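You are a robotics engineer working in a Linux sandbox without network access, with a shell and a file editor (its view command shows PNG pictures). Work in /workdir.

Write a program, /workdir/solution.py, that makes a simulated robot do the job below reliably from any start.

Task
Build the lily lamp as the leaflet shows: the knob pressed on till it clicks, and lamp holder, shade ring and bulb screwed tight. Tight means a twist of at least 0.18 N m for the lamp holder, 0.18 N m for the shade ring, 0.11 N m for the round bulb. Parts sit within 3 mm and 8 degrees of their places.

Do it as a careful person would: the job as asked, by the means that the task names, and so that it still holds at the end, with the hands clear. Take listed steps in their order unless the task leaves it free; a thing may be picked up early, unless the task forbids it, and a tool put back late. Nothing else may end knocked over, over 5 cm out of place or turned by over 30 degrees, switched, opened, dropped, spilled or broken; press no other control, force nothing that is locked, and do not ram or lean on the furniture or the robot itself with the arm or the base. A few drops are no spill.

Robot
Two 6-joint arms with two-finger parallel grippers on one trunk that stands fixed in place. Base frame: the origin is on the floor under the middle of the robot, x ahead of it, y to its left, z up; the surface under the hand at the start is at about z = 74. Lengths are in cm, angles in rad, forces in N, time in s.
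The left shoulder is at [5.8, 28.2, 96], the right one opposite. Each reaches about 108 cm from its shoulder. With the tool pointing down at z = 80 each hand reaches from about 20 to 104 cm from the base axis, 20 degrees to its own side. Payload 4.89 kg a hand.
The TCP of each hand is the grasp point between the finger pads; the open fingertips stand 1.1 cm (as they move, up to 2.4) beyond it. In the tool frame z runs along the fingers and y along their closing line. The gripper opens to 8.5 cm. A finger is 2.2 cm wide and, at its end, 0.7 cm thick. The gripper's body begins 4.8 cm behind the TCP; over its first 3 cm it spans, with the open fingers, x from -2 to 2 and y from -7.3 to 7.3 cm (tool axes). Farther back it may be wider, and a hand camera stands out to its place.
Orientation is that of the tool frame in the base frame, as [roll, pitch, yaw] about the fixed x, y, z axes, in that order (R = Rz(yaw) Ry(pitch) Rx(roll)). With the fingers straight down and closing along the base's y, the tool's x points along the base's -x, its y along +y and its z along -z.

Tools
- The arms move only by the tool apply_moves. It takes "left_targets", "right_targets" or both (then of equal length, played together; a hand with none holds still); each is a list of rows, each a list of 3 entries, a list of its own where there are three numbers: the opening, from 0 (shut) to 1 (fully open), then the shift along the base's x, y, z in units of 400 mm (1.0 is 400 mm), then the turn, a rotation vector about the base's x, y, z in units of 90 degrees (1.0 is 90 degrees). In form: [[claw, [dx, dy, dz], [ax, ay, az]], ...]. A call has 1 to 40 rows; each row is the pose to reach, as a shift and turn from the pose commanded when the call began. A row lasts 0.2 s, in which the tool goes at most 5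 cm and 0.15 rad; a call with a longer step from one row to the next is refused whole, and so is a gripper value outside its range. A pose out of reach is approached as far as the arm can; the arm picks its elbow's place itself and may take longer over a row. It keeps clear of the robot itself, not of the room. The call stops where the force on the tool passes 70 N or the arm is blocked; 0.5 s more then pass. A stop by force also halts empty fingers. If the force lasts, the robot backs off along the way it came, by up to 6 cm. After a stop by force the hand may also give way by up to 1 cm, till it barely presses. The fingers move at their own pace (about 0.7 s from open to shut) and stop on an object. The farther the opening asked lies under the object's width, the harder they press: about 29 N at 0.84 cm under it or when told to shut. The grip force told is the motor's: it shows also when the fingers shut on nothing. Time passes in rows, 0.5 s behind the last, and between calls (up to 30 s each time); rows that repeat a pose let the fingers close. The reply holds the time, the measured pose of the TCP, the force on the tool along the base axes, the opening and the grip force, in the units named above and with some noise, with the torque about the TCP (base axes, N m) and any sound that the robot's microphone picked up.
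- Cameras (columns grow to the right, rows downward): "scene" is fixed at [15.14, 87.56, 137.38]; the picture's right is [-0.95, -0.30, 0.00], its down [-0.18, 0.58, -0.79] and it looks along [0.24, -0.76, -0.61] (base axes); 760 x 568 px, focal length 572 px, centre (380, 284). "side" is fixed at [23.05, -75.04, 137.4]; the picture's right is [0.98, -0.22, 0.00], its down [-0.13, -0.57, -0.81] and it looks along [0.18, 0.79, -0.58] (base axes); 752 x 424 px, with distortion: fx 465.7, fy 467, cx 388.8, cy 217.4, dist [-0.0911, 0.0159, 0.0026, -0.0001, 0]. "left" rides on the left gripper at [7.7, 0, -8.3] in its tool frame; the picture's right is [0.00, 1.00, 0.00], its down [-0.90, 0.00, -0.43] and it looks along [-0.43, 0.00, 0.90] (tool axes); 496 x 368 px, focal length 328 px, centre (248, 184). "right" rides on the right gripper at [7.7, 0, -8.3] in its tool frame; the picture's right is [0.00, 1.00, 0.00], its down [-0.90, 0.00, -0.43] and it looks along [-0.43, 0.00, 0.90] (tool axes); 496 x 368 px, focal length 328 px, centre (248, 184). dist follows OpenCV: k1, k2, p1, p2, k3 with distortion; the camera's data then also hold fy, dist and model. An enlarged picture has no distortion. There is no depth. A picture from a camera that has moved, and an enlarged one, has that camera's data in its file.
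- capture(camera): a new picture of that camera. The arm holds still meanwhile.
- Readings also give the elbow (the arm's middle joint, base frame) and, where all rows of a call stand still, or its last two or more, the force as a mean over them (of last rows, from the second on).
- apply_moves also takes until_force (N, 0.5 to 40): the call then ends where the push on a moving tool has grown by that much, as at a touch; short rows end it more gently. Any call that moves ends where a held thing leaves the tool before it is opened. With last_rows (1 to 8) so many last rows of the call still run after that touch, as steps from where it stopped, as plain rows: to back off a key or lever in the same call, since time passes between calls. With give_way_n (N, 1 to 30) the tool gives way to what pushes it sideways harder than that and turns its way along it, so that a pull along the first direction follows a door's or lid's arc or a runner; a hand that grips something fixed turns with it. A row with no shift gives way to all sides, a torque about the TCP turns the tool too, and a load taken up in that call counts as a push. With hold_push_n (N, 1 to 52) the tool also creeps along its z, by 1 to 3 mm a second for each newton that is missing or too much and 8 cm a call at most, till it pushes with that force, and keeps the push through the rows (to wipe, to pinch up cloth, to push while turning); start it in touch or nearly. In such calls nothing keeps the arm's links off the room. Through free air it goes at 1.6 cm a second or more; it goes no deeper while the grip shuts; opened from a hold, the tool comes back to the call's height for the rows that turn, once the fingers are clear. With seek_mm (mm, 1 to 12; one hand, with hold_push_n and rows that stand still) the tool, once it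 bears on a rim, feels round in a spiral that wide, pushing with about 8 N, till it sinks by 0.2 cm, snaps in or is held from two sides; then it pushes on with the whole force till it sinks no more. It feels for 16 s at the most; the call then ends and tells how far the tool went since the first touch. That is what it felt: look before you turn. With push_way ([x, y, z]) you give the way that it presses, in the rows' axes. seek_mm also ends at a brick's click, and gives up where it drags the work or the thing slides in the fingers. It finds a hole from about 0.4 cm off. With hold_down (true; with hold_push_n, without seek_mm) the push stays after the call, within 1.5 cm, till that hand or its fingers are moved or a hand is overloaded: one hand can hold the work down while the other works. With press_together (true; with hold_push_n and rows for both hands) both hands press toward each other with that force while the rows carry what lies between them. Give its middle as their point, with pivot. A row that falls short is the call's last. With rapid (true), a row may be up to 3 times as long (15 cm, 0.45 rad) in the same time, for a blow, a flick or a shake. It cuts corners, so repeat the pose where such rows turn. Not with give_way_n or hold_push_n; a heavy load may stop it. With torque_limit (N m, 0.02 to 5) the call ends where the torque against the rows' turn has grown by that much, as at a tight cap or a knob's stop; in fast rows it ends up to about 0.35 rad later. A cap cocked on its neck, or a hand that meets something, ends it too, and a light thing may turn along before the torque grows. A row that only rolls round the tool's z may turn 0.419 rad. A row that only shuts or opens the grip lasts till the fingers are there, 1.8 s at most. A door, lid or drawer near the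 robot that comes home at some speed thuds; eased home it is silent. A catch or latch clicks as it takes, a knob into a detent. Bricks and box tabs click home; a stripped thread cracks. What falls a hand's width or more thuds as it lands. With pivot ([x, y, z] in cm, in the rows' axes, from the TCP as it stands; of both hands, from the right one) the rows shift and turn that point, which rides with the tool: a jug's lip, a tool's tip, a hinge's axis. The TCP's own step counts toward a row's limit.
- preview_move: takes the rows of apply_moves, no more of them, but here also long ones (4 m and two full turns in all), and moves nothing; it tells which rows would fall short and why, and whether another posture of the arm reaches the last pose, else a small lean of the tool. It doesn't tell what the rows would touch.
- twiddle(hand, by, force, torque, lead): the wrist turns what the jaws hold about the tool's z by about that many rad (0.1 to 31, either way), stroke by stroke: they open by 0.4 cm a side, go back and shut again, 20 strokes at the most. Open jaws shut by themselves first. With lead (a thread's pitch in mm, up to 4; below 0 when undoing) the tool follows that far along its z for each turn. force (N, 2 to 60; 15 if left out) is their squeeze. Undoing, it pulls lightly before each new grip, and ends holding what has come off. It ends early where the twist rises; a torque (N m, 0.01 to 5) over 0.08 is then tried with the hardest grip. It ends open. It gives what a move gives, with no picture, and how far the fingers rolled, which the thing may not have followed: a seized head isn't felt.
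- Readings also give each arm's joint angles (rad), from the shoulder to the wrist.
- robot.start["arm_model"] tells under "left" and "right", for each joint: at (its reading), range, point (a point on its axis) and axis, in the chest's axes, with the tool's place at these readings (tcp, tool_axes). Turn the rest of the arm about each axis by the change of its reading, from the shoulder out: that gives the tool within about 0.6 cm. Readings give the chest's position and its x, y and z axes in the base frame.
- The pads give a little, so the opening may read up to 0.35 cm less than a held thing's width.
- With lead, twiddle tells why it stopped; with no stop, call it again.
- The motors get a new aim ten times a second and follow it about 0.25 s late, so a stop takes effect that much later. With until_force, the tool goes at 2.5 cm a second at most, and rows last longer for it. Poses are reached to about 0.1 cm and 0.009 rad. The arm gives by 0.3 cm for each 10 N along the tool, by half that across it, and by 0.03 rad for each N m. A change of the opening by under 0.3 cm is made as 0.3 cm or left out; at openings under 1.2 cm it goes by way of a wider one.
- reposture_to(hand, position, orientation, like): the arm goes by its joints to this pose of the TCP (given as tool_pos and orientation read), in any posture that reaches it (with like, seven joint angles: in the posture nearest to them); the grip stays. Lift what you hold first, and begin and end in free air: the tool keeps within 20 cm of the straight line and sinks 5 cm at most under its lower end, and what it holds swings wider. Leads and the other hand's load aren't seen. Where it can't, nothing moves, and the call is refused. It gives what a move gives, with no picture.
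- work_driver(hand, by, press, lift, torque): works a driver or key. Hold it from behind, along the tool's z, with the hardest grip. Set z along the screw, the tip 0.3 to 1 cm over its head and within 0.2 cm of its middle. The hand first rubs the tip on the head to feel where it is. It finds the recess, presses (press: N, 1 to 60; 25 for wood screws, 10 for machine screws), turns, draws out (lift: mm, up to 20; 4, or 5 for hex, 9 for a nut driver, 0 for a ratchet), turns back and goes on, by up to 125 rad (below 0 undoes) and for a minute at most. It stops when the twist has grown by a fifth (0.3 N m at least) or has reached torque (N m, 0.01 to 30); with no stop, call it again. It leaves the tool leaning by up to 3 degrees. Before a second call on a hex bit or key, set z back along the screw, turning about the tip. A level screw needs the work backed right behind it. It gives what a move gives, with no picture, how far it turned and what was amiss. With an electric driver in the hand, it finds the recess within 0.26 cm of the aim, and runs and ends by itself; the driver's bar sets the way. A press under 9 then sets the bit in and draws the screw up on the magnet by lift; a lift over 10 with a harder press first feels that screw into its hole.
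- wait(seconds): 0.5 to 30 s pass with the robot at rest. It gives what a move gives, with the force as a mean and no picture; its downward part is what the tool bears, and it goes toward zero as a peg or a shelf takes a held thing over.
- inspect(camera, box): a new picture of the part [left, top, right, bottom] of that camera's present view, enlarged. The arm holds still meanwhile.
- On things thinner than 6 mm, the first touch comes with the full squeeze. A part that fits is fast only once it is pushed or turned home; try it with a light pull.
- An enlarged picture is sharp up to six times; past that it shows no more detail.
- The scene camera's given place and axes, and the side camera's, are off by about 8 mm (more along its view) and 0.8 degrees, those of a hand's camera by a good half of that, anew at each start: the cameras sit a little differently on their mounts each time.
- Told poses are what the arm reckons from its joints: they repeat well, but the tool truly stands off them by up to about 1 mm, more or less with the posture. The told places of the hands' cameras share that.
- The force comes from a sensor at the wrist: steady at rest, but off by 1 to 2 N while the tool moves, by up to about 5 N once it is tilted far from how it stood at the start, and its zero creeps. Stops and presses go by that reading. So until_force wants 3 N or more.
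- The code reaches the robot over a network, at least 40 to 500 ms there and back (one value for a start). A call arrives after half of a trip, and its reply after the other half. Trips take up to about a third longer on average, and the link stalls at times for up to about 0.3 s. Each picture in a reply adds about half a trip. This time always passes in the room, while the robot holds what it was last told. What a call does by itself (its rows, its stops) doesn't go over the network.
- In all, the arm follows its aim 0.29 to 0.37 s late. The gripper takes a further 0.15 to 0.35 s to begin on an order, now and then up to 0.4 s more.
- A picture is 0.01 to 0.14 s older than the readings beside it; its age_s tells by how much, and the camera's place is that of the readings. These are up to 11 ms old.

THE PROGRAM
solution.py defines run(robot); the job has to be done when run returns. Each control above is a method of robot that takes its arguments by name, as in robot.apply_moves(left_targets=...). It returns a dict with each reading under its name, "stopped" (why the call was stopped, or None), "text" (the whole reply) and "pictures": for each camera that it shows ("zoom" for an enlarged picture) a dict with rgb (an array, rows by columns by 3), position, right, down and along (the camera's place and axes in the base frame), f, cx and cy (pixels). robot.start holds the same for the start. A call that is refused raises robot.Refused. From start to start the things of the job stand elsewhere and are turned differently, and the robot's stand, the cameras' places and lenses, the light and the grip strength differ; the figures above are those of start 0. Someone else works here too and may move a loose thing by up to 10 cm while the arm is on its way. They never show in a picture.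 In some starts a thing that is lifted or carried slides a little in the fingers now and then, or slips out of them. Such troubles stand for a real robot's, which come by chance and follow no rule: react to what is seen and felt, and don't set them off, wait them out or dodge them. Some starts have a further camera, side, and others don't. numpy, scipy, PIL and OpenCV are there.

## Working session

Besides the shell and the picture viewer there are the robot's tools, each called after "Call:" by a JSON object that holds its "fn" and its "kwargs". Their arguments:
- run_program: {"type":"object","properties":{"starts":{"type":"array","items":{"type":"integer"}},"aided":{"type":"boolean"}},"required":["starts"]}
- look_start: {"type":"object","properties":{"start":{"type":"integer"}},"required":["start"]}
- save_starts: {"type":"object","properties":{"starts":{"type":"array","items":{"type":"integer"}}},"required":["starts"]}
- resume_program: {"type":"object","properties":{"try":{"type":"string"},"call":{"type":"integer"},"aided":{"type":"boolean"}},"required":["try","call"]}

Start 0 reads:
t: 0.0
left_tool_pos: [59.47, 27.69, 103.45]
left_orientation: [-3.141, -0.002, -3.142]
left_contact_force: [0.0, 0.0, 0.0]
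left_moment: [0.0, 0.0, 0.0]
left_finger_gap: 8.53
left_grasp_force: 0.0
left_joint angles: [0.017, 0.14, 0.0, 1.698, 1.838, 1.571, 0.017]
left_elbow: [11.89, 41.19, 138.1]
right_tool_pos: [60.11, -17.26, 101.45]
right_orientation: [3.142, 0.001, -3.14]
right_contact_force: [0.0, 0.0, 0.0]
right_moment: [0.0, 0.0, 0.0]
right_finger_gap: 8.53
right_grasp_force: 0.1
right_joint angles: [0.201, 0.248, 0.0, 1.621, 1.871, 1.571, 0.201]
right_elbow: [16.11, -39.2, 137.19]
chest position: [-0.01, 0.01, 95.99]
chest axes: [[1.0, 0.0004, 0.0], [-0.0004, 1.0, 0.0], [0.0, 0.0, 1.0]]
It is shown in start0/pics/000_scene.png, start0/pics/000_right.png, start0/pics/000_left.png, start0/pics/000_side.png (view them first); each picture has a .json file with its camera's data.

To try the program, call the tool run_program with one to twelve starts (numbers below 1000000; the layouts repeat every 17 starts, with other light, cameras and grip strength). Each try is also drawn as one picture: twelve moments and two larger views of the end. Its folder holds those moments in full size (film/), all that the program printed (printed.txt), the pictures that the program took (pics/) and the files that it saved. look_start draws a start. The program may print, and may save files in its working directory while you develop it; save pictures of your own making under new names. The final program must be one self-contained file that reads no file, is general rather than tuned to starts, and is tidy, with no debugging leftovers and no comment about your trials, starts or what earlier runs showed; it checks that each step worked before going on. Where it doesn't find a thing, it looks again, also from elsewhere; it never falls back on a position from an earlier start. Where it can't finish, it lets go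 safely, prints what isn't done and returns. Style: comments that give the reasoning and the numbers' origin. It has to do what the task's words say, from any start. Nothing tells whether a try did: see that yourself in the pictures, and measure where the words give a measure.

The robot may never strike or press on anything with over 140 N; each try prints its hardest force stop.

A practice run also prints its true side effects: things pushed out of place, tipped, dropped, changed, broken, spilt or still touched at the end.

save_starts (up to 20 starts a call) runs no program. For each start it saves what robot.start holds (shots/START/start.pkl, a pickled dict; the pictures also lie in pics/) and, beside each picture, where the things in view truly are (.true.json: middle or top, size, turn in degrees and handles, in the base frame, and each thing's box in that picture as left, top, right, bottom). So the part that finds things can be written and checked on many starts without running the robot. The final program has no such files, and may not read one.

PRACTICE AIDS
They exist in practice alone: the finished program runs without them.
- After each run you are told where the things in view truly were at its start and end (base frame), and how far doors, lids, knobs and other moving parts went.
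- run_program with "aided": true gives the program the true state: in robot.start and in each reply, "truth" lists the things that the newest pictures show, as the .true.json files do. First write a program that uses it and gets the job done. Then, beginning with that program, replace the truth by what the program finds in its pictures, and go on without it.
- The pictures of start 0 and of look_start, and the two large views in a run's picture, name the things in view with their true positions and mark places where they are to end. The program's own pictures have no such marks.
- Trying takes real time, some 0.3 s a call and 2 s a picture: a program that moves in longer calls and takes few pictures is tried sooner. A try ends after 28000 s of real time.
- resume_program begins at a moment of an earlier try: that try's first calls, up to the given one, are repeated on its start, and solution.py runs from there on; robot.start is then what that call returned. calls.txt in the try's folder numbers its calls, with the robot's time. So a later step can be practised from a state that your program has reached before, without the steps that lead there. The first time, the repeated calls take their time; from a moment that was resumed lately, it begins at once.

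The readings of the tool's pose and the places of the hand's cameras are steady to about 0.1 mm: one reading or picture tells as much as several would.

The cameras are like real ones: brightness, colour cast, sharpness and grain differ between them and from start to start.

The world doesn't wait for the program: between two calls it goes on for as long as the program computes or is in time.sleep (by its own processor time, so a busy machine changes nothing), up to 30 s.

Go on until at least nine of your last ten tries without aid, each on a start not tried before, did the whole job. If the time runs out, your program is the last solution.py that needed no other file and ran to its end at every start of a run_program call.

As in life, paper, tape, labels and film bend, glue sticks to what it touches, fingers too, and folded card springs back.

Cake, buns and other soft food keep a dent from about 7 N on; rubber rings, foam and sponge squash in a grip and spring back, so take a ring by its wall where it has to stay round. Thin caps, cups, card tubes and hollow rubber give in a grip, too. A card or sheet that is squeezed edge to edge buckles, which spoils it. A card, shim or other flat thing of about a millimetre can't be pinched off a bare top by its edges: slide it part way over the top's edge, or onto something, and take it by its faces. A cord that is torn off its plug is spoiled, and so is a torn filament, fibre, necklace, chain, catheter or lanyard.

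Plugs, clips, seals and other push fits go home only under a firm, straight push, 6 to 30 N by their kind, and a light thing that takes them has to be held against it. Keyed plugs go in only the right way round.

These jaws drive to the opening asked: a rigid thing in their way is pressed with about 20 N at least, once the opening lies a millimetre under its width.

```bash
cd /workdir; ls -laR . | head -60; cat start0/pics/*.json; nproc; free -g; python3 -c "import cv2, numpy, scipy; print(cv2.__version__, numpy.__version__, scipy.__version__)"; pip list 2>/dev/null
```

```text
.:
total 16
drwxr-xr-x  4 agent agent 4096 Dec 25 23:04 .
drwxr-xr-x 22 root  root  4096 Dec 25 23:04 ..
drwxr-xr-x  2 agent agent 4096 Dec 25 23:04 pics
drwxr-xr-x  3 agent agent 4096 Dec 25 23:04 start0

./pics:
total 8
drwxr-xr-x 2 agent agent 4096 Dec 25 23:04 .
drwxr-xr-x 4 agent agent 4096 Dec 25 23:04 ..

./start0:
total 12
drwxr-xr-x 3 agent agent 4096 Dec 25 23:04 .
drwxr-xr-x 4 agent agent 4096 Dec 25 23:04 ..
drwxr-xr-x 2 agent agent 4096 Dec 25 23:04 pics

./start0/pics:
total 1604
drwxr-xr-x 2 agent agent   4096 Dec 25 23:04 .
drwxr-xr-x 3 agent agent   4096 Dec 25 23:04 ..
-rw-r--r-- 1 agent agent    193 Jan  1  1970 000_left.json
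-rw-r--r-- 1 agent agent 225606 Jan  1  1970 000_left.png
-rw-r--r-- 1 agent agent    192 Jan  1  1970 000_right.json
-rw-r--r-- 1 agent agent 273652 Jan  1  1970 000_right.png
-rw-r--r-- 1 agent agent    195 Jan  1  1970 000_scene.json
-rw-r--r-- 1 agent agent 672382 Jan  1  1970 000_scene.png
-rw-r--r-- 1 agent agent    275 Jan  1  1970 000_side.json
-rw-r--r-- 1 agent agent 437926 Jan  1  1970 000_side.png
{"position": [51.88, 27.83, 111.87], "right": [0.0014, 1.0, 0.0008], "down": [0.9035, -0.0016, 0.4286], "along": [0.4286, 0.0002, -0.9035], "f": 328.0, "cx": 248.0, "cy": 184.0, "age_s": 0.044}{"position": [52.43, -17.23, 109.83], "right": [-0.0, 1.0, 0.0009], "down": [0.9027, -0.0004, 0.4304], "along": [0.4304, 0.0008, -0.9027], "f": 328.0, "cx": 248.0, "cy": 184.0, "age_s": 0.017}{"position": [15.14, 87.56, 137.38], "right": [-0.9544, -0.2987, 0.0], "down": [-0.1815, 0.58, -0.7941], "along": [0.2372, -0.7579, -0.6078], "f": 572.2, "cx": 380.0, "cy": 284.0, "age_s": 0.018}{"position": [23.05, -75.04, 137.4], "right": [0.9758, -0.2189, 0.0], "down": [-0.1277, -0.5691, -0.8123], "along": [0.1778, 0.7926, -0.5833], "f": 465.7, "cx": 388.8, "cy": 217.4, "fy": 467.0, "dist": [-0.0911, 0.0159, 0.0026, -0.0001, 0], "model": "radial", "age_s": 0.036}2
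               total        used        free      shared  buff/cache   available
Mem:               3           0           3           0           0           3
Swap:              0           0           0
4.12.0 2.3.5 1.16.1
```

View /workdir/start0/pics/000_scene.png

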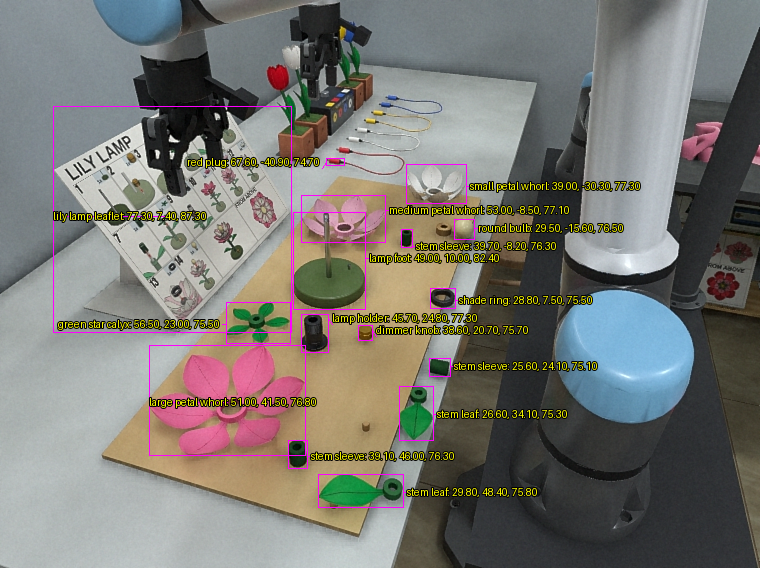

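View /workdir/start0/pics/000_right.png

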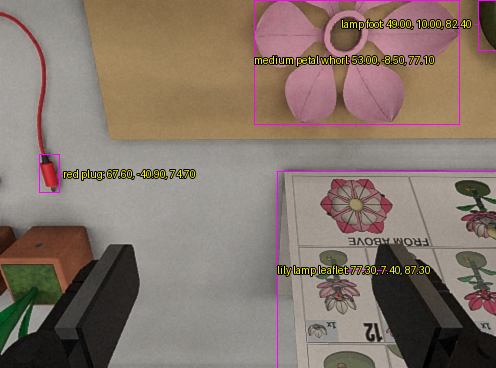

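View /workdir/start0/pics/000_left.png

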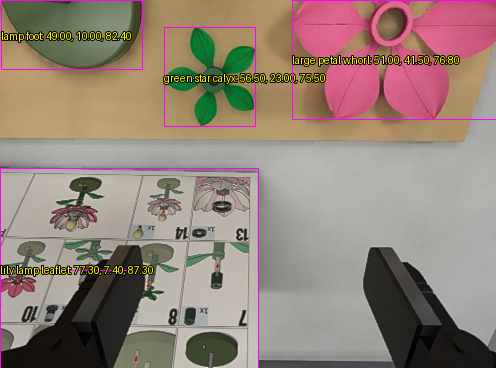

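View /workdir/start0/pics/000_side.png

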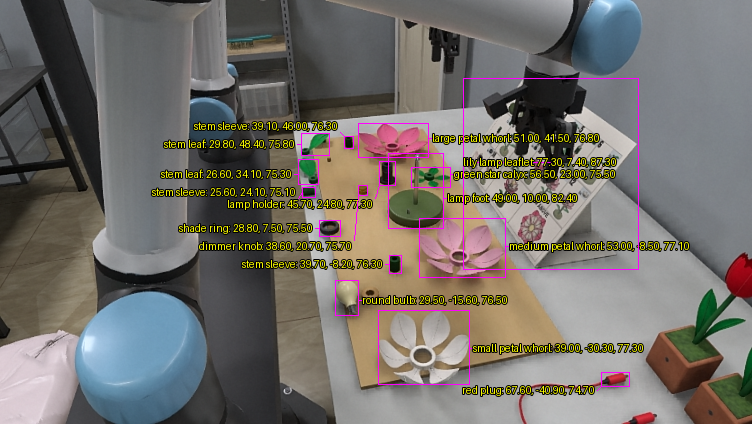

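Call:
{"fn": "save_starts", "kwargs": {"starts": [0,1,2,3,4,5,6,7,8,9,10,11,12,13,14,15,16]}}

```text
shots/0: start.pkl, pics/000_scene.true.json, pics/000_right.true.json, pics/000_left.true.json, pics/000_side.true.json
shots/1: start.pkl, pics/000_scene.true.json, pics/000_right.true.json, pics/000_left.true.json, pics/000_side.true.json
shots/2: start.pkl, pics/000_scene.true.json, pics/000_right.true.json, pics/000_left.true.json, pics/000_side.true.json
shots/3: start.pkl, pics/000_scene.true.json, pics/000_right.true.json, pics/000_left.true.json, pics/000_side.true.json
shots/4: start.pkl, pics/000_scene.true.json, pics/000_right.true.json, pics/000_left.true.json, pics/000_side.true.json
shots/5: start.pkl, pics/000_scene.true.json, pics/000_right.true.json, pics/000_left.true.json, pics/000_side.true.json
shots/6: start.pkl, pics/000_scene.true.json, pics/000_right.true.json, pics/000_left.true.json, pics/000_side.true.json
shots/7: start.pkl, pics/000_scene.true.json, pics/000_right.true.json, pics/000_left.true.json, pics/000_side.true.json
shots/8: start.pkl, pics/000_scene.true.json, pics/000_right.true.json, pics/000_left.true.json, pics/000_side.true.json
shots/9: start.pkl, pics/000_scene.true.json, pics/000_right.true.json, pics/000_left.true.json, pics/000_side.true.json
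shots/10: start.pkl, pics/000_scene.true.json, pics/000_right.true.json, pics/000_left.true.json, pics/000_side.true.json
shots/11: start.pkl, pics/000_scene.true.json, pics/000_right.true.json, pics/000_left.true.json, pics/000_side.true.json
shots/12: start.pkl, pics/000_scene.true.json, pics/000_right.true.json, pics/000_left.true.json, pics/000_side.true.json
shots/13: start.pkl, pics/000_scene.true.json, pics/000_right.true.json, pics/000_left.true.json, pics/000_side.true.json
shots/14: start.pkl, pics/000_scene.true.json, pics/000_right.true.json, pics/000_left.true.json, pics/000_side.true.json
shots/15: start.pkl, pics/000_scene.true.json, pics/000_right.true.json, pics/000_left.true.json, pics/000_side.true.json
shots/16: start.pkl, pics/000_scene.true.json, pics/000_right.true.json, pics/000_left.true.json, pics/000_side.true.json
```

```bash
cd /workdir; ls shots/* shots/0/pics; cat shots/0/pics/000_scene.true.json; python3 -c "
import pickle
d=pickle.load(open('shots/0/start.pkl','rb'))
for k,v in d.items():
    if k=='pictures':
        for c,p in v.items(): print(c,{a:(b if a!='rgb' else b.shape) for a,b in p.items()})
    else: print(k,repr(v))
"
```

```text
shots/0:
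pics
start.pkl

shots/0/pics:
000_left.json
000_left.png
000_left.true.json
000_right.json
000_right.png
000_right.true.json
000_scene.json
000_scene.png
000_scene.true.json
000_side.json
000_side.png
000_side.true.json

shots/1:
pics
start.pkl

shots/10:
pics
start.pkl

shots/11:
pics
start.pkl

shots/12:
pics
start.pkl

shots/13:
pics
start.pkl

shots/14:
pics
start.pkl

shots/15:
pics
start.pkl

shots/16:
pics
start.pkl

shots/2:
pics
start.pkl

shots/3:
pics
start.pkl

shots/4:
pics
start.pkl

shots/5:
pics
start.pkl

shots/6:
pics
start.pkl

shots/7:
pics
start.pkl

shots/8:
pics
start.pkl

shots/9:
pics
start.pkl
{"time_s": 0.0, "things": [{"name": "lamp foot", "centre": [49.0, 10.0, 82.4], "size": [12.8, 12.8, 15.0], "yaw": -90.0, "tilt": 0, "foot_top_z": [74.9, 89.8], "box": [293, 212, 365, 309]}, {"name": "stem sleeve", "centre": [39.7, -8.2, 76.3], "size": [2.2, 2.2, 2.8], "yaw": 4.0, "tilt": 0, "foot_top_z": [74.9, 77.7], "box": [401, 229, 412, 247]}, {"name": "stem leaf", "centre": [29.8, 48.4, 75.8], "size": [10.5, 4.4, 2.6], "yaw": 34.0, "tilt": 5, "foot_top_z": [73.9, 77.6], "box": [318, 474, 403, 507]}, {"name": "stem sleeve", "centre": [25.6, 24.1, 75.1], "size": [2.2, 2.2, 2.8], "yaw": -88.0, "tilt": 90, "foot_top_z": [73.7, 76.4], "box": [429, 358, 450, 376]}, {"name": "stem leaf", "centre": [26.6, 34.1, 75.3], "size": [10.5, 4.4, 2.6], "yaw": 100.0, "tilt": 0, "foot_top_z": [74.0, 76.6], "box": [399, 386, 433, 440]}, {"name": "stem sleeve", "centre": [39.1, 46.0, 76.3], "size": [2.2, 2.2, 2.8], "yaw": 179.0, "tilt": 0, "foot_top_z": [74.9, 77.7], "box": [288, 440, 307, 468]}, {"name": "green star calyx", "centre": [56.5, 23.0, 75.5], "size": [9.8, 10.3, 1.2], "yaw": -90.0, "tilt": 0, "foot_top_z": [74.9, 76.1], "box": [226, 302, 290, 343]}, {"name": "large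 petal whorl", "centre": [51.0, 41.5, 76.8], "size": [20.5, 17.8, 3.8], "yaw": -90.0, "tilt": 0, "foot_top_z": [74.9, 78.7], "box": [149, 345, 305, 455]}, {"name": "medium petal whorl", "centre": [53.0, -8.5, 77.1], "size": [17.3, 15.3, 4.4], "yaw": -90.0, "tilt": 0, "foot_top_z": [74.9, 79.3], "box": [301, 195, 385, 242]}, {"name": "small petal whorl", "centre": [39.0, -30.3, 77.3], "size": [14.1, 13.1, 4.8], "yaw": -69.0, "tilt": 0, "foot_top_z": [74.9, 79.7], "box": [406, 164, 466, 203]}, {"name": "lamp holder", "centre": [45.7, 24.8, 77.3], "size": [4.2, 4.2, 4.9], "yaw": -119.0, "tilt": 0, "foot_top_z": [74.9, 79.8], "box": [301, 314, 328, 352]}, {"name": "shade ring", "centre": [28.8, 7.5, 75.5], "size": [4.2, 4.2, 1.2], "yaw": 46.0, "tilt": 0, "foot_top_z": [74.9, 76.1], "box": [430, 288, 455, 308]}, {"name": "round bulb", "centre": [29.5, -15.6, 76.5], "size": [4.1, 4.1, 6.6], "yaw": -137.0, "tilt": 71, "foot_top_z": [72.9, 80.1], "box": [454, 219, 474, 239]}, {"name": "dimmer knob", "centre": [38.6, 20.7, 75.7], "size": [2.2, 2.2, 1.6], "yaw": 52.0, "tilt": 0, "foot_top_z": [74.9, 76.5], "box": [358, 325, 372, 340]}, {"name": "lily lamp leaflet", "centre": [77.3, 7.4, 87.3], "size": [42.0, 19.3, 26.5], "yaw": -91.0, "tilt": 0, "foot_top_z": [74.0, 100.5], "box": [53, 106, 291, 332]}, {"name": "red plug", "centre": [67.6, -40.9, 74.7], "size": [1.4, 1.4, 4.8], "yaw": -90.0, "tilt": 90, "foot_top_z": [74.0, 75.4], "box": [326, 158, 344, 165]}]}stopped None
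text 't: 0.0\nleft_tool_pos: [59.47, 27.69, 103.45]\nleft_orientation: [-3.141, -0.002, -3.142]\nleft_contact_force: [0.0, 0.0, 0.0]\nleft_moment: [0.0, 0.0, 0.0]\nleft_finger_gap: 8.53\nleft_grasp_force: 0.0\nleft_joint angles: [0.017, 0.14, 0.0, 1.698, 1.838, 1.571, 0.017]\nleft_elbow: [11.89, 41.19, 138.1]\nright_tool_pos: [60.11, -17.26, 101.45]\nright_orientation: [3.142, 0.001, -3.14]\nright_contact_force: [0.0, 0.0, 0.0]\nright_moment: [0.0, 0.0, 0.0]\nright_finger_gap: 8.53\nright_grasp_force: 0.1\nright_joint angles: [0.201, 0.248, 0.0, 1.621, 1.871, 1.571, 0.201]\nright_elbow: [16.11, -39.2, 137.19]\nchest position: [-0.01, 0.01, 95.99]\nchest axes: [[1.0, 0.0004, 0.0], [-0.0004, 1.0, 0.0], [0.0, 0.0, 1.0]]'
t 0.0
left_tool_pos [59.47, 27.69, 103.45]
left_orientation [-3.141, -0.002, -3.142]
left_contact_force [0.0, 0.0, 0.0]
left_moment [0.0, 0.0, 0.0]
left_finger_gap 8.53
left_grasp_force 0.0
left_joint angles [0.017, 0.14, 0.0, 1.698, 1.838, 1.571, 0.017]
left_elbow [11.89, 41.19, 138.1]
right_tool_pos [60.11, -17.26, 101.45]
right_orientation [3.142, 0.001, -3.14]
right_contact_force [0.0, 0.0, 0.0]
right_moment [0.0, 0.0, 0.0]
right_finger_gap 8.53
right_grasp_force 0.1
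right_joint angles [0.201, 0.248, 0.0, 1.621, 1.871, 1.571, 0.201]
right_elbow [16.11, -39.2, 137.19]
chest position [-0.01, 0.01, 95.99]
chest axes [[1.0, 0.0004, 0.0], [-0.0004, 1.0, 0.0], [0.0, 0.0, 1.0]]
scene {'position': array([ 15.14,  87.56, 137.38]), 'right': array([-0.9544, -0.2987,  0.    ]), 'down': array([-0.1815,  0.58  , -0.7941]), 'along': array([ 0.2372, -0.7579, -0.6078]), 'f': 572.2, 'cx': 380.0, 'cy': 284.0, 'age_s': 0.018, 'rgb': (568, 760, 3)}
right {'position': array([ 52.43, -17.23, 109.83]), 'right': array([-0.e+00,  1.e+00,  9.e-04]), 'down': array([ 9.027e-01, -4.000e-04,  4.304e-01]), 'along': array([ 4.304e-01,  8.000e-04, -9.027e-01]), 'f': 328.0, 'cx': 248.0, 'cy': 184.0, 'age_s': 0.017, 'rgb': (368, 496, 3)}
left {'position': array([ 51.88,  27.83, 111.87]), 'right': array([1.4e-03, 1.0e+00, 8.0e-04]), 'down': array([ 0.9035, -0.0016,  0.4286]), 'along': array([ 4.286e-01,  2.000e-04, -9.035e-01]), 'f': 328.0, 'cx': 248.0, 'cy': 184.0, 'age_s': 0.044, 'rgb': (368, 496, 3)}
side {'position': array([ 23.05, -75.04, 137.4 ]), 'right': array([ 0.9758, -0.2189,  0.    ]), 'down': array([-0.1277, -0.5691, -0.8123]), 'along': array([ 0.1778,  0.7926, -0.5833]), 'f': 465.7, 'cx': 388.8, 'cy': 217.4, 'fy': 467.0, 'dist': array([-0.0911,  0.0159,  0.0026, -0.0001,  0.    ]), 'model': 'radial', 'age_s': 0.036, 'rgb': (424, 752, 3)}
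arm_model {'left': {'at': [0.01745, 0.14032, 0.0, 1.69873, 1.83818, 1.57132, 0.01658], 'range': [[-2.96706, 2.96706], [-1.65806, 1.95477], [0.0, 0.0], [0.03491, 2.86234], [-1.15192, 4.76475], [-2.96706, 2.96706], [-3.05433, 3.05433]], 'point': [[6.0, 42.0, 0.0], [5.76, 28.2, 0.0], [5.76, 28.2, 0.0], [11.93, 41.2, 42.08], [49.73, 40.54, 31.69], [49.5, 27.84, 31.69], [59.49, 27.67, 21.68]], 'axis': [[0.0, 0.0, -1.0], [0.0174, 0.9998, 0.0], [0.0, 0.0, 0.0], [0.0174, 0.9998, 0.0], [-0.0174, -0.9998, 0.0], [0.9998, -0.0174, -0.001], [0.001, -0.0006, 1.0]], 'slides': [False, False, False, False, False, False, False], 'tcp': [59.48, 27.68, 7.47], 'tool_axes': [[-1.0, 0.0008, 0.001], [0.0008, 1.0, 0.0006], [-0.001, 0.0006, -1.0]]}, 'right': {'at': [0.20071, 0.24801, 0.0, 1.62176, 1.87134, 1.57045, 0.20001], 'range': [[-2.96706, 2.96706], [-1.65806, 1.95477], [0.0, 0.0], [0.03491, 2.86234], [-1.15192, 4.76475], [-2.96706, 2.96706], [-3.05433, 3.05433]], 'point': [[6.0, -42.0, 0.0], [3.25, -28.48, 0.0], [3.25, -28.48, 0.0], [16.09, -39.23, 41.2], [52.8, -31.76, 29.65], [50.26, -19.32, 29.65], [60.08, -17.32, 19.67]], 'axis': [[0.0, 0.0, 1.0], [-0.1994, 0.9799, 0.0], [0.0, 0.0, 0.0], [-0.1994, 0.9799, 0.0], [0.1994, -0.9799, 0.0], [-0.9799, -0.1994, -0.0015], [0.0014, 0.0007, -1.0]], 'slides': [False, False, False, False, False, False, False], 'tcp': [60.1, -17.31, 5.46], 'tool_axes': [[-1.0, -0.0007, -0.0014], [-0.0007, 1.0, 0.0007], [0.0014, 0.0007, -1.0]]}}
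```

```bash
cd /workdir; python3 -c "
import json,glob,pickle
for s in range(17):
    d=pickle.load(open(f'shots/{s}/start.pkl','rb'))
    print('---',s, list(d['pictures'].keys()), d['left_tool_pos'], d['right_tool_pos'], d['chest position'], d['pictures']['scene']['position'])
    seen={}
    for f in sorted(glob.glob(f'shots/{s}/pics/*.true.json')):
        for t in json.load(open(f))['things']:
            seen[(t['name'],tuple(t['centre']))]=t
    for k,t in sorted(seen.items()):
        print('  ',t['name'].ljust(22),t['centre'],t['size'],'yaw',t['yaw'],'tilt',t['tilt'],t['foot_top_z'], {a:b for a,b in t.items() if a not in ('name','centre','size','yaw','tilt','foot_top_z','box')} or '')
"
```

```text
--- 0 ['scene', 'right', 'left', 'side'] [59.47, 27.69, 103.45] [60.11, -17.26, 101.45] [-0.01, 0.01, 95.99] [ 15.14  87.56 137.38]
   dimmer knob            [38.6, 20.7, 75.7] [2.2, 2.2, 1.6] yaw 52.0 tilt 0 [74.9, 76.5] 
   green star calyx       [56.5, 23.0, 75.5] [9.8, 10.3, 1.2] yaw -90.0 tilt 0 [74.9, 76.1] 
   lamp foot              [49.0, 10.0, 82.4] [12.8, 12.8, 15.0] yaw -90.0 tilt 0 [74.9, 89.8] 
   lamp holder            [45.7, 24.8, 77.3] [4.2, 4.2, 4.9] yaw -119.0 tilt 0 [74.9, 79.8] 
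   large petal whorl      [51.0, 41.5, 76.8] [20.5, 17.8, 3.8] yaw -90.0 tilt 0 [74.9, 78.7] 
   lily lamp leaflet      [77.3, 7.4, 87.3] [42.0, 19.3, 26.5] yaw -91.0 tilt 0 [74.0, 100.5] 
   medium petal whorl     [53.0, -8.5, 77.1] [17.3, 15.3, 4.4] yaw -90.0 tilt 0 [74.9, 79.3] 
   red plug               [67.6, -40.9, 74.7] [1.4, 1.4, 4.8] yaw -90.0 tilt 90 [74.0, 75.4] 
   round bulb             [29.5, -15.6, 76.5] [4.1, 4.1, 6.6] yaw -137.0 tilt 71 [72.9, 80.1] 
   shade ring             [28.8, 7.5, 75.5] [4.2, 4.2, 1.2] yaw 46.0 tilt 0 [74.9, 76.1] 
   small petal whorl      [39.0, -30.3, 77.3] [14.1, 13.1, 4.8] yaw -69.0 tilt 0 [74.9, 79.7] 
   stem leaf              [26.6, 34.1, 75.3] [10.5, 4.4, 2.6] yaw 100.0 tilt 0 [74.0, 76.6] 
   stem leaf              [29.8, 48.4, 75.8] [10.5, 4.4, 2.6] yaw 34.0 tilt 5 [73.9, 77.6] 
   stem sleeve            [25.6, 24.1, 75.1] [2.2, 2.2, 2.8] yaw -88.0 tilt 90 [73.7, 76.4] 
   stem sleeve            [39.1, 46.0, 76.3] [2.2, 2.2, 2.8] yaw 179.0 tilt 0 [74.9, 77.7] 
   stem sleeve            [39.7, -8.2, 76.3] [2.2, 2.2, 2.8] yaw 4.0 tilt 0 [74.9, 77.7] 
--- 1 ['scene', 'right', 'left', 'side'] [56.92, 24.2, 100.99] [56.61, -21.87, 104.65] [0.0, -0.0, 96.0] [ 38.01  83.13 141.42]
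   dimmer knob            [56.3, 6.1, 75.7] [2.2, 2.2, 1.6] yaw 14.0 tilt 0 [74.9, 76.5] 
   green star calyx       [81.5, 18.0, 75.5] [9.8, 10.3, 1.2] yaw -90.0 tilt 0 [74.9, 76.1] 
   lamp foot              [74.0, 5.0, 82.4] [12.8, 12.8, 15.0] yaw -90.0 tilt 0 [74.9, 89.8] 
   lamp holder            [62.6, 9.8, 77.3] [4.2, 4.2, 4.9] yaw -178.0 tilt 0 [74.9, 79.8] 
   lamp work board        [71.0, 5.0, 75.2] [86.0, 35.0, 2.4] yaw -90.0 tilt 0 [74.0, 76.4] 
   large petal whorl      [76.0, 36.5, 76.8] [20.5, 17.8, 3.8] yaw -90.0 tilt 0 [74.9, 78.7] 
   medium petal whorl     [77.1, -12.2, 77.1] [17.3, 15.3, 4.4] yaw 87.0 tilt 0 [74.9, 79.3] 
   round bulb             [63.5, -24.6, 76.5] [4.1, 4.1, 6.6] yaw 10.0 tilt 71 [73.5, 79.6] 
   shade ring             [59.9, 16.9, 75.5] [4.2, 4.2, 1.2] yaw 167.0 tilt 0 [74.9, 76.1] 
   small petal whorl      [60.1, -33.2, 77.3] [14.1, 13.1, 4.8] yaw -77.0 tilt 0 [74.9, 79.7] 
   stem leaf              [57.2, 25.4, 76.2] [10.5, 4.4, 2.6] yaw 167.0 tilt 0 [74.9, 77.5] 
   stem leaf              [58.1, 49.7, 74.8] [10.5, 4.4, 2.6] yaw 6.0 tilt 35 [71.3, 78.3] 
   stem sleeve            [50.6, 33.7, 75.1] [2.2, 2.2, 2.8] yaw 87.0 tilt 90 [73.7, 76.4] 
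   stem sleeve            [54.5, 14.5, 76.3] [2.2, 2.2, 2.8] yaw 77.0 tilt 0 [74.9, 77.7] 
   stem sleeve            [63.8, 31.9, 76.3] [2.2, 2.2, 2.8] yaw 55.0 tilt 0 [74.9, 77.7] 
--- 2 ['scene', 'right', 'left', 'side'] [52.04, 20.87, 105.57] [51.1, -23.07, 104.19] [0.0, 0.02, 96.01] [ -2.44  70.51 153.49]
   dimmer knob            [33.7, -16.0, 75.7] [2.2, 2.2, 1.6] yaw -25.0 tilt 0 [74.9, 76.5] 
   green star calyx       [51.5, 18.0, 75.5] [9.8, 10.3, 1.2] yaw -90.0 tilt 0 [74.9, 76.1] 
   lamp foot              [44.0, 5.0, 82.4] [12.8, 12.8, 15.0] yaw -90.0 tilt 0 [74.9, 89.8] 
   lamp holder            [32.8, 13.1, 77.3] [4.2, 4.2, 4.9] yaw -106.0 tilt 0 [74.9, 79.8] 
   lamp work board        [41.0, 5.0, 75.2] [86.0, 35.0, 2.4] yaw -90.0 tilt 0 [74.0, 76.4] 
   large petal whorl      [46.0, 36.5, 76.8] [20.5, 17.8, 3.8] yaw -90.0 tilt 0 [74.9, 78.7] 
   lily lamp leaflet      [71.1, 1.0, 87.3] [42.0, 19.3, 26.5] yaw -92.0 tilt 0 [74.0, 100.5] 
   medium petal whorl     [46.2, -12.4, 77.1] [17.3, 15.3, 4.4] yaw -90.0 tilt 0 [74.9, 79.3] 
   round bulb             [33.8, -7.5, 76.5] [4.1, 4.1, 6.6] yaw -24.0 tilt 71 [73.5, 79.5] 
   shade ring             [33.4, 3.2, 75.5] [4.2, 4.2, 1.2] yaw 125.0 tilt 0 [74.9, 76.1] 
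   small petal whorl      [36.1, -34.9, 77.3] [14.1, 13.1, 4.8] yaw -112.0 tilt 0 [74.9, 79.7] 
   stem leaf              [24.7, 48.2, 76.2] [10.5, 4.4, 2.6] yaw 89.0 tilt 0 [74.9, 77.5] 
   stem leaf              [31.2, 33.9, 76.2] [10.5, 4.4, 2.6] yaw -77.0 tilt 0 [74.9, 77.5] 
   stem sleeve            [20.8, 25.5, 75.1] [2.2, 2.2, 2.8] yaw -89.0 tilt 90 [73.7, 76.4] 
   stem sleeve            [23.7, 3.6, 76.3] [2.2, 2.2, 2.8] yaw -156.0 tilt 0 [74.9, 77.7] 
   stem sleeve            [32.5, 25.4, 76.3] [2.2, 2.2, 2.8] yaw 71.0 tilt 0 [74.9, 77.7] 
--- 3 ['scene', 'right', 'left', 'side'] [67.07, 27.04, 106.87] [53.75, -15.97, 104.78] [-0.01, -0.0, 95.99] [ 21.56  73.58 156.92]
   dimmer knob            [27.3, 30.9, 74.8] [2.2, 2.2, 1.6] yaw -30.0 tilt 0 [74.0, 75.6] 
   green star calyx       [56.5, 23.0, 75.5] [9.8, 10.3, 1.2] yaw -90.0 tilt 0 [74.9, 76.1] 
   lamp foot              [49.0, 10.0, 82.4] [12.8, 12.8, 15.0] yaw -90.0 tilt 0 [74.9, 89.8] 
   lamp holder            [36.2, -0.5, 77.3] [4.2, 4.2, 4.9] yaw 117.0 tilt 0 [74.9, 79.8] 
   lamp work board        [46.0, 10.0, 75.2] [86.0, 35.0, 2.4] yaw -90.0 tilt 0 [74.0, 76.4] 
   large petal whorl      [51.0, 41.5, 76.8] [20.5, 17.8, 3.8] yaw -90.0 tilt 0 [74.9, 78.7] 
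   lily lamp leaflet      [78.0, 14.4, 87.3] [42.0, 19.3, 26.5] yaw -99.0 tilt 0 [74.0, 100.5] 
   medium petal whorl     [53.0, -8.5, 77.1] [17.3, 15.3, 4.4] yaw -90.0 tilt 0 [74.9, 79.3] 
   round bulb             [28.4, -25.6, 76.2] [4.1, 4.1, 6.6] yaw -166.0 tilt 61 [72.5, 79.8] 
   shade ring             [27.3, 6.1, 75.2] [4.2, 4.2, 1.2] yaw 48.0 tilt 17 [73.7, 76.6] 
   small petal whorl      [46.6, -28.1, 77.3] [14.1, 13.1, 4.8] yaw 50.0 tilt 0 [74.9, 79.7] 
   stem leaf              [32.5, 34.4, 76.2] [10.5, 4.4, 2.6] yaw -90.0 tilt 0 [74.9, 77.5] 
   stem leaf              [33.9, 48.6, 76.2] [10.5, 4.4, 2.6] yaw -97.0 tilt 0 [74.9, 77.5] 
   stem sleeve            [32.5, -6.8, 76.3] [2.2, 2.2, 2.8] yaw 171.0 tilt 0 [74.9, 77.7] 
   stem sleeve            [32.7, 14.6, 76.3] [2.2, 2.2, 2.8] yaw 13.0 tilt 0 [74.9, 77.7] 
   stem sleeve            [39.6, 17.5, 76.3] [2.2, 2.2, 2.8] yaw 164.0 tilt 0 [74.9, 77.7] 
--- 4 ['scene', 'right', 'left', 'side'] [61.11, 33.49, 105.5] [61.72, -19.93, 105.27] [0.01, 0.01, 95.99] [  6.03  80.94 139.82]
   dimmer knob            [41.3, 23.3, 75.7] [2.2, 2.2, 1.6] yaw 125.0 tilt 0 [74.9, 76.5] 
   green star calyx       [60.7, 23.7, 75.5] [9.8, 10.3, 1.2] yaw -89.0 tilt 0 [74.9, 76.1] 
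   lamp foot              [53.4, 10.6, 82.4] [12.8, 12.8, 15.0] yaw -89.0 tilt 0 [74.9, 89.8] 
   lamp holder            [34.0, 13.2, 77.3] [4.2, 4.2, 4.9] yaw -53.0 tilt 0 [74.9, 79.8] 
   large petal whorl      [55.0, 42.1, 76.8] [20.5, 17.8, 3.8] yaw -89.0 tilt 0 [74.9, 78.7] 
   lily lamp leaflet      [82.8, 16.0, 87.3] [42.0, 19.3, 26.5] yaw -89.0 tilt 0 [74.0, 100.5] 
   medium petal whorl     [56.0, -11.2, 77.1] [17.3, 15.3, 4.4] yaw 39.0 tilt 0 [74.9, 79.3] 
   red plug               [72.6, -40.9, 74.7] [1.4, 1.4, 4.8] yaw -90.0 tilt 90 [74.0, 75.4] 
   round bulb             [35.5, -5.3, 76.5] [4.1, 4.1, 6.6] yaw -81.0 tilt 71 [73.5, 79.5] 
   shade ring             [36.0, -20.6, 75.5] [4.2, 4.2, 1.2] yaw 167.0 tilt 0 [74.9, 76.1] 
   small petal whorl      [42.2, -31.4, 77.3] [14.1, 13.1, 4.8] yaw 177.0 tilt 0 [74.9, 79.7] 
   stem leaf              [39.4, 30.6, 76.2] [10.5, 4.4, 2.6] yaw -14.0 tilt 0 [74.9, 77.5] 
   stem leaf              [39.6, 49.8, 76.2] [10.5, 4.4, 2.6] yaw 127.0 tilt 0 [74.9, 77.5] 
   stem sleeve            [30.9, 19.9, 75.1] [2.2, 2.2, 2.8] yaw 103.0 tilt 90 [73.7, 76.5] 
   stem sleeve            [41.4, 40.8, 76.3] [2.2, 2.2, 2.8] yaw -165.0 tilt 0 [74.9, 77.7] 
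   stem sleeve            [46.7, 21.1, 76.3] [2.2, 2.2, 2.8] yaw 15.0 tilt 0 [74.9, 77.7] 
--- 5 ['scene', 'right', 'left', 'side'] [52.86, 18.64, 108.69] [56.11, -24.13, 99.69] [0.01, -0.02, 96.0] [ 11.03 -28.93 184.79]
   dimmer knob            [28.0, -30.1, 75.7] [2.2, 2.2, 1.6] yaw 130.0 tilt 0 [74.9, 76.5] 
   green star calyx       [51.4, 13.3, 75.5] [9.8, 10.3, 1.2] yaw -90.0 tilt 0 [74.9, 76.1] 
   lamp foot              [43.8, 0.3, 82.4] [12.8, 12.8, 15.0] yaw -90.0 tilt 0 [74.9, 89.8] 
   lamp holder            [24.1, -11.4, 77.3] [4.2, 4.2, 4.9] yaw -41.0 tilt 0 [74.9, 79.8] 
   large petal whorl      [45.9, 31.8, 76.8] [20.5, 17.8, 3.8] yaw -90.0 tilt 0 [74.9, 78.7] 
   lily lamp leaflet      [71.9, 2.6, 87.3] [42.0, 19.3, 26.5] yaw -95.0 tilt 0 [74.0, 100.5] 
   medium petal whorl     [47.7, -18.2, 77.1] [17.3, 15.3, 4.4] yaw -90.0 tilt 0 [74.9, 79.3] 
   red plug               [62.6, -50.9, 74.7] [1.4, 1.4, 4.8] yaw -90.0 tilt 90 [74.0, 75.4] 
   round bulb             [25.6, 8.0, 76.5] [4.1, 4.1, 6.6] yaw 50.0 tilt 71 [72.9, 80.1] 
   shade ring             [32.3, 9.0, 75.5] [4.2, 4.2, 1.2] yaw 80.0 tilt 0 [74.9, 76.1] 
   small petal whorl      [47.7, -36.6, 77.3] [14.1, 13.1, 4.8] yaw -161.0 tilt 0 [74.9, 79.7] 
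   stem leaf              [22.0, 45.0, 74.8] [10.5, 4.4, 2.6] yaw 93.0 tilt 36 [71.3, 78.3] 
   stem leaf              [25.4, 18.5, 76.2] [10.5, 4.4, 2.6] yaw 58.0 tilt 0 [74.9, 77.5] 
   stem sleeve            [25.9, -1.5, 76.3] [2.2, 2.2, 2.8] yaw -85.0 tilt 0 [74.9, 77.7] 
   stem sleeve            [34.1, -0.9, 76.3] [2.2, 2.2, 2.8] yaw 170.0 tilt 0 [74.9, 77.7] 
   stem sleeve            [34.2, 42.4, 76.3] [2.2, 2.2, 2.8] yaw -168.0 tilt 0 [74.9, 77.7] 
--- 6 ['scene', 'right', 'left', 'side'] [68.63, 32.66, 107.3] [59.67, -22.35, 108.32] [0.0, -0.01, 95.99] [ 98.72 -48.95 164.27]
   dimmer knob            [52.1, -23.4, 74.8] [2.2, 2.2, 1.6] yaw -179.0 tilt 0 [74.0, 75.6] 
   green star calyx       [81.5, 18.0, 75.5] [9.8, 10.3, 1.2] yaw -90.0 tilt 0 [74.9, 76.1] 
   lamp foot              [74.0, 5.0, 82.4] [12.8, 12.8, 15.0] yaw -90.0 tilt 0 [74.9, 89.8] 
   lamp holder            [65.5, -12.2, 77.3] [4.2, 4.2, 4.9] yaw 142.0 tilt 0 [74.9, 79.8] 
   lamp work board        [71.0, 5.0, 75.2] [86.0, 35.0, 2.4] yaw -90.0 tilt 0 [74.0, 76.4] 
   large petal whorl      [76.0, 36.5, 76.8] [20.5, 17.8, 3.8] yaw -90.0 tilt 0 [74.9, 78.7] 
   medium petal whorl     [78.0, -13.5, 77.1] [17.3, 15.3, 4.4] yaw -90.0 tilt 0 [74.9, 79.3] 
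   round bulb             [57.9, -27.0, 76.5] [4.1, 4.1, 6.6] yaw -74.0 tilt 71 [73.5, 79.5] 
   shade ring             [58.8, 6.5, 75.5] [4.2, 4.2, 1.2] yaw -109.0 tilt 0 [74.9, 76.1] 
   small petal whorl      [75.6, -34.1, 77.3] [14.1, 13.1, 4.8] yaw 83.0 tilt 0 [74.9, 79.7] 
   stem leaf              [56.1, 25.5, 76.2] [10.5, 4.4, 2.6] yaw -162.0 tilt 0 [74.9, 77.5] 
   stem leaf              [58.2, 46.9, 76.3] [10.5, 4.4, 2.6] yaw 5.0 tilt 2 [74.9, 77.8] 
   stem sleeve            [50.7, 8.9, 75.1] [2.2, 2.2, 2.8] yaw 84.0 tilt 90 [74.0, 76.2] 
   stem sleeve            [58.6, -6.8, 76.3] [2.2, 2.2, 2.8] yaw 51.0 tilt 0 [74.9, 77.7] 
   stem sleeve            [61.7, 37.1, 76.3] [2.2, 2.2, 2.8] yaw 156.0 tilt 0 [74.9, 77.7] 
--- 7 ['scene', 'right', 'left', 'side'] [50.29, 24.83, 109.56] [54.28, -13.89, 109.4] [-0.01, -0.0, 96.01] [  2.5  -65.48 142.26]
   dimmer knob            [44.5, -8.3, 75.7] [2.2, 2.2, 1.6] yaw -161.0 tilt 0 [74.9, 76.5] 
   green star calyx       [60.4, 19.5, 75.5] [9.8, 10.3, 1.2] yaw -89.0 tilt 0 [74.9, 76.1] 
   lamp foot              [53.2, 6.4, 82.4] [12.8, 12.8, 15.0] yaw -89.0 tilt 0 [74.9, 89.8] 
   lamp holder            [47.4, 19.6, 77.3] [4.2, 4.2, 4.9] yaw -54.0 tilt 0 [74.9, 79.8] 
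   lamp work board        [50.2, 6.3, 75.2] [86.0, 35.0, 2.4] yaw -89.0 tilt 0 [74.0, 76.4] 
   large petal whorl      [54.6, 37.9, 76.8] [20.5, 17.8, 3.8] yaw -89.0 tilt 0 [74.9, 78.7] 
   lily lamp leaflet      [82.1, 11.9, 87.3] [42.0, 19.3, 26.5] yaw -88.0 tilt 0 [74.0, 100.5] 
   medium petal whorl     [57.5, -12.1, 77.1] [17.3, 15.3, 4.4] yaw -89.0 tilt 0 [74.9, 79.3] 
   round bulb             [46.3, -17.6, 76.5] [4.1, 4.1, 6.6] yaw 38.0 tilt 71 [73.3, 79.7] 
   shade ring             [35.1, 9.6, 75.5] [4.2, 4.2, 1.2] yaw 131.0 tilt 0 [74.9, 76.1] 
   small petal whorl      [45.1, -33.5, 77.3] [14.1, 13.1, 4.8] yaw -98.0 tilt 0 [74.9, 79.7] 
   stem leaf              [33.4, 49.1, 76.2] [10.5, 4.4, 2.6] yaw 71.0 tilt 0 [74.9, 77.5] 
   stem leaf              [36.2, 30.5, 76.2] [10.5, 4.4, 2.6] yaw -89.0 tilt 0 [74.9, 77.5] 
   stem sleeve            [35.7, 16.1, 76.3] [2.2, 2.2, 2.8] yaw 128.0 tilt 0 [74.9, 77.7] 
   stem sleeve            [41.7, 35.5, 76.3] [2.2, 2.2, 2.8] yaw 67.0 tilt 0 [74.9, 77.7] 
   stem sleeve            [41.9, 42.5, 76.3] [2.2, 2.2, 2.8] yaw -40.0 tilt 0 [74.9, 77.7] 
--- 8 ['scene', 'right', 'left', 'side'] [69.54, 26.13, 99.47] [60.66, -32.34, 109.99] [-0.0, -0.0, 96.0] [ 88.64 -33.44 171.34]
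   dimmer knob            [27.1, 21.8, 74.8] [2.2, 2.2, 1.6] yaw 66.0 tilt 0 [74.0, 75.6] 
   green star calyx       [56.5, 13.0, 75.5] [9.8, 10.3, 1.2] yaw -90.0 tilt 0 [74.9, 76.1] 
   lamp foot              [49.0, 0.0, 82.4] [12.8, 12.8, 15.0] yaw -90.0 tilt 0 [74.9, 89.8] 
   lamp holder            [36.6, -14.4, 77.3] [4.2, 4.2, 4.9] yaw -76.0 tilt 0 [74.9, 79.8] 
   large petal whorl      [53.0, 32.2, 76.8] [20.5, 17.8, 3.8] yaw -94.0 tilt 0 [74.9, 78.7] 
   lily lamp leaflet      [74.9, 5.5, 87.3] [42.0, 19.3, 26.5] yaw -88.0 tilt 0 [74.0, 100.5] 
   medium petal whorl     [53.0, -18.5, 77.1] [17.3, 15.3, 4.4] yaw -90.0 tilt 0 [74.9, 79.3] Traceback (most recent call last):
  File "<string>", line 11, in <module>
    print('  ',t['name'].ljust(22),t['centre'],t['size'],'yaw',t['yaw'],'tilt',t['tilt'],t['foot_top_z'], {a:b for a,b in t.items() if a not in ('name','centre','size','yaw','tilt','foot_top_z','box')} or '')
                                               ~^^^^^^^^
KeyError: 'size'
```

```bash
cd /workdir; mkdir -p v; python3 -c "
from PIL import Image
for g in range(3):
    ims=[Image.open(f'shots/{s}/pics/000_scene.png') for s in range(g*6,min(17,g*6+6))]
    W=Image.new('RGB',(760*3,568*2))
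    for i,im in enumerate(ims): W.paste(im,((i%3)*760,(i//3)*568))
    W.save(f'v/scenes{g}.png')
    print([im.size for im in ims])
"
```

```text
[(760, 568), (760, 568), (760, 568), (760, 568), (760, 568), (760, 568)]
[(760, 568), (760, 568), (760, 568), (760, 568), (760, 568), (760, 568)]
[(760, 568), (760, 568), (760, 568), (760, 568), (760, 568)]
```

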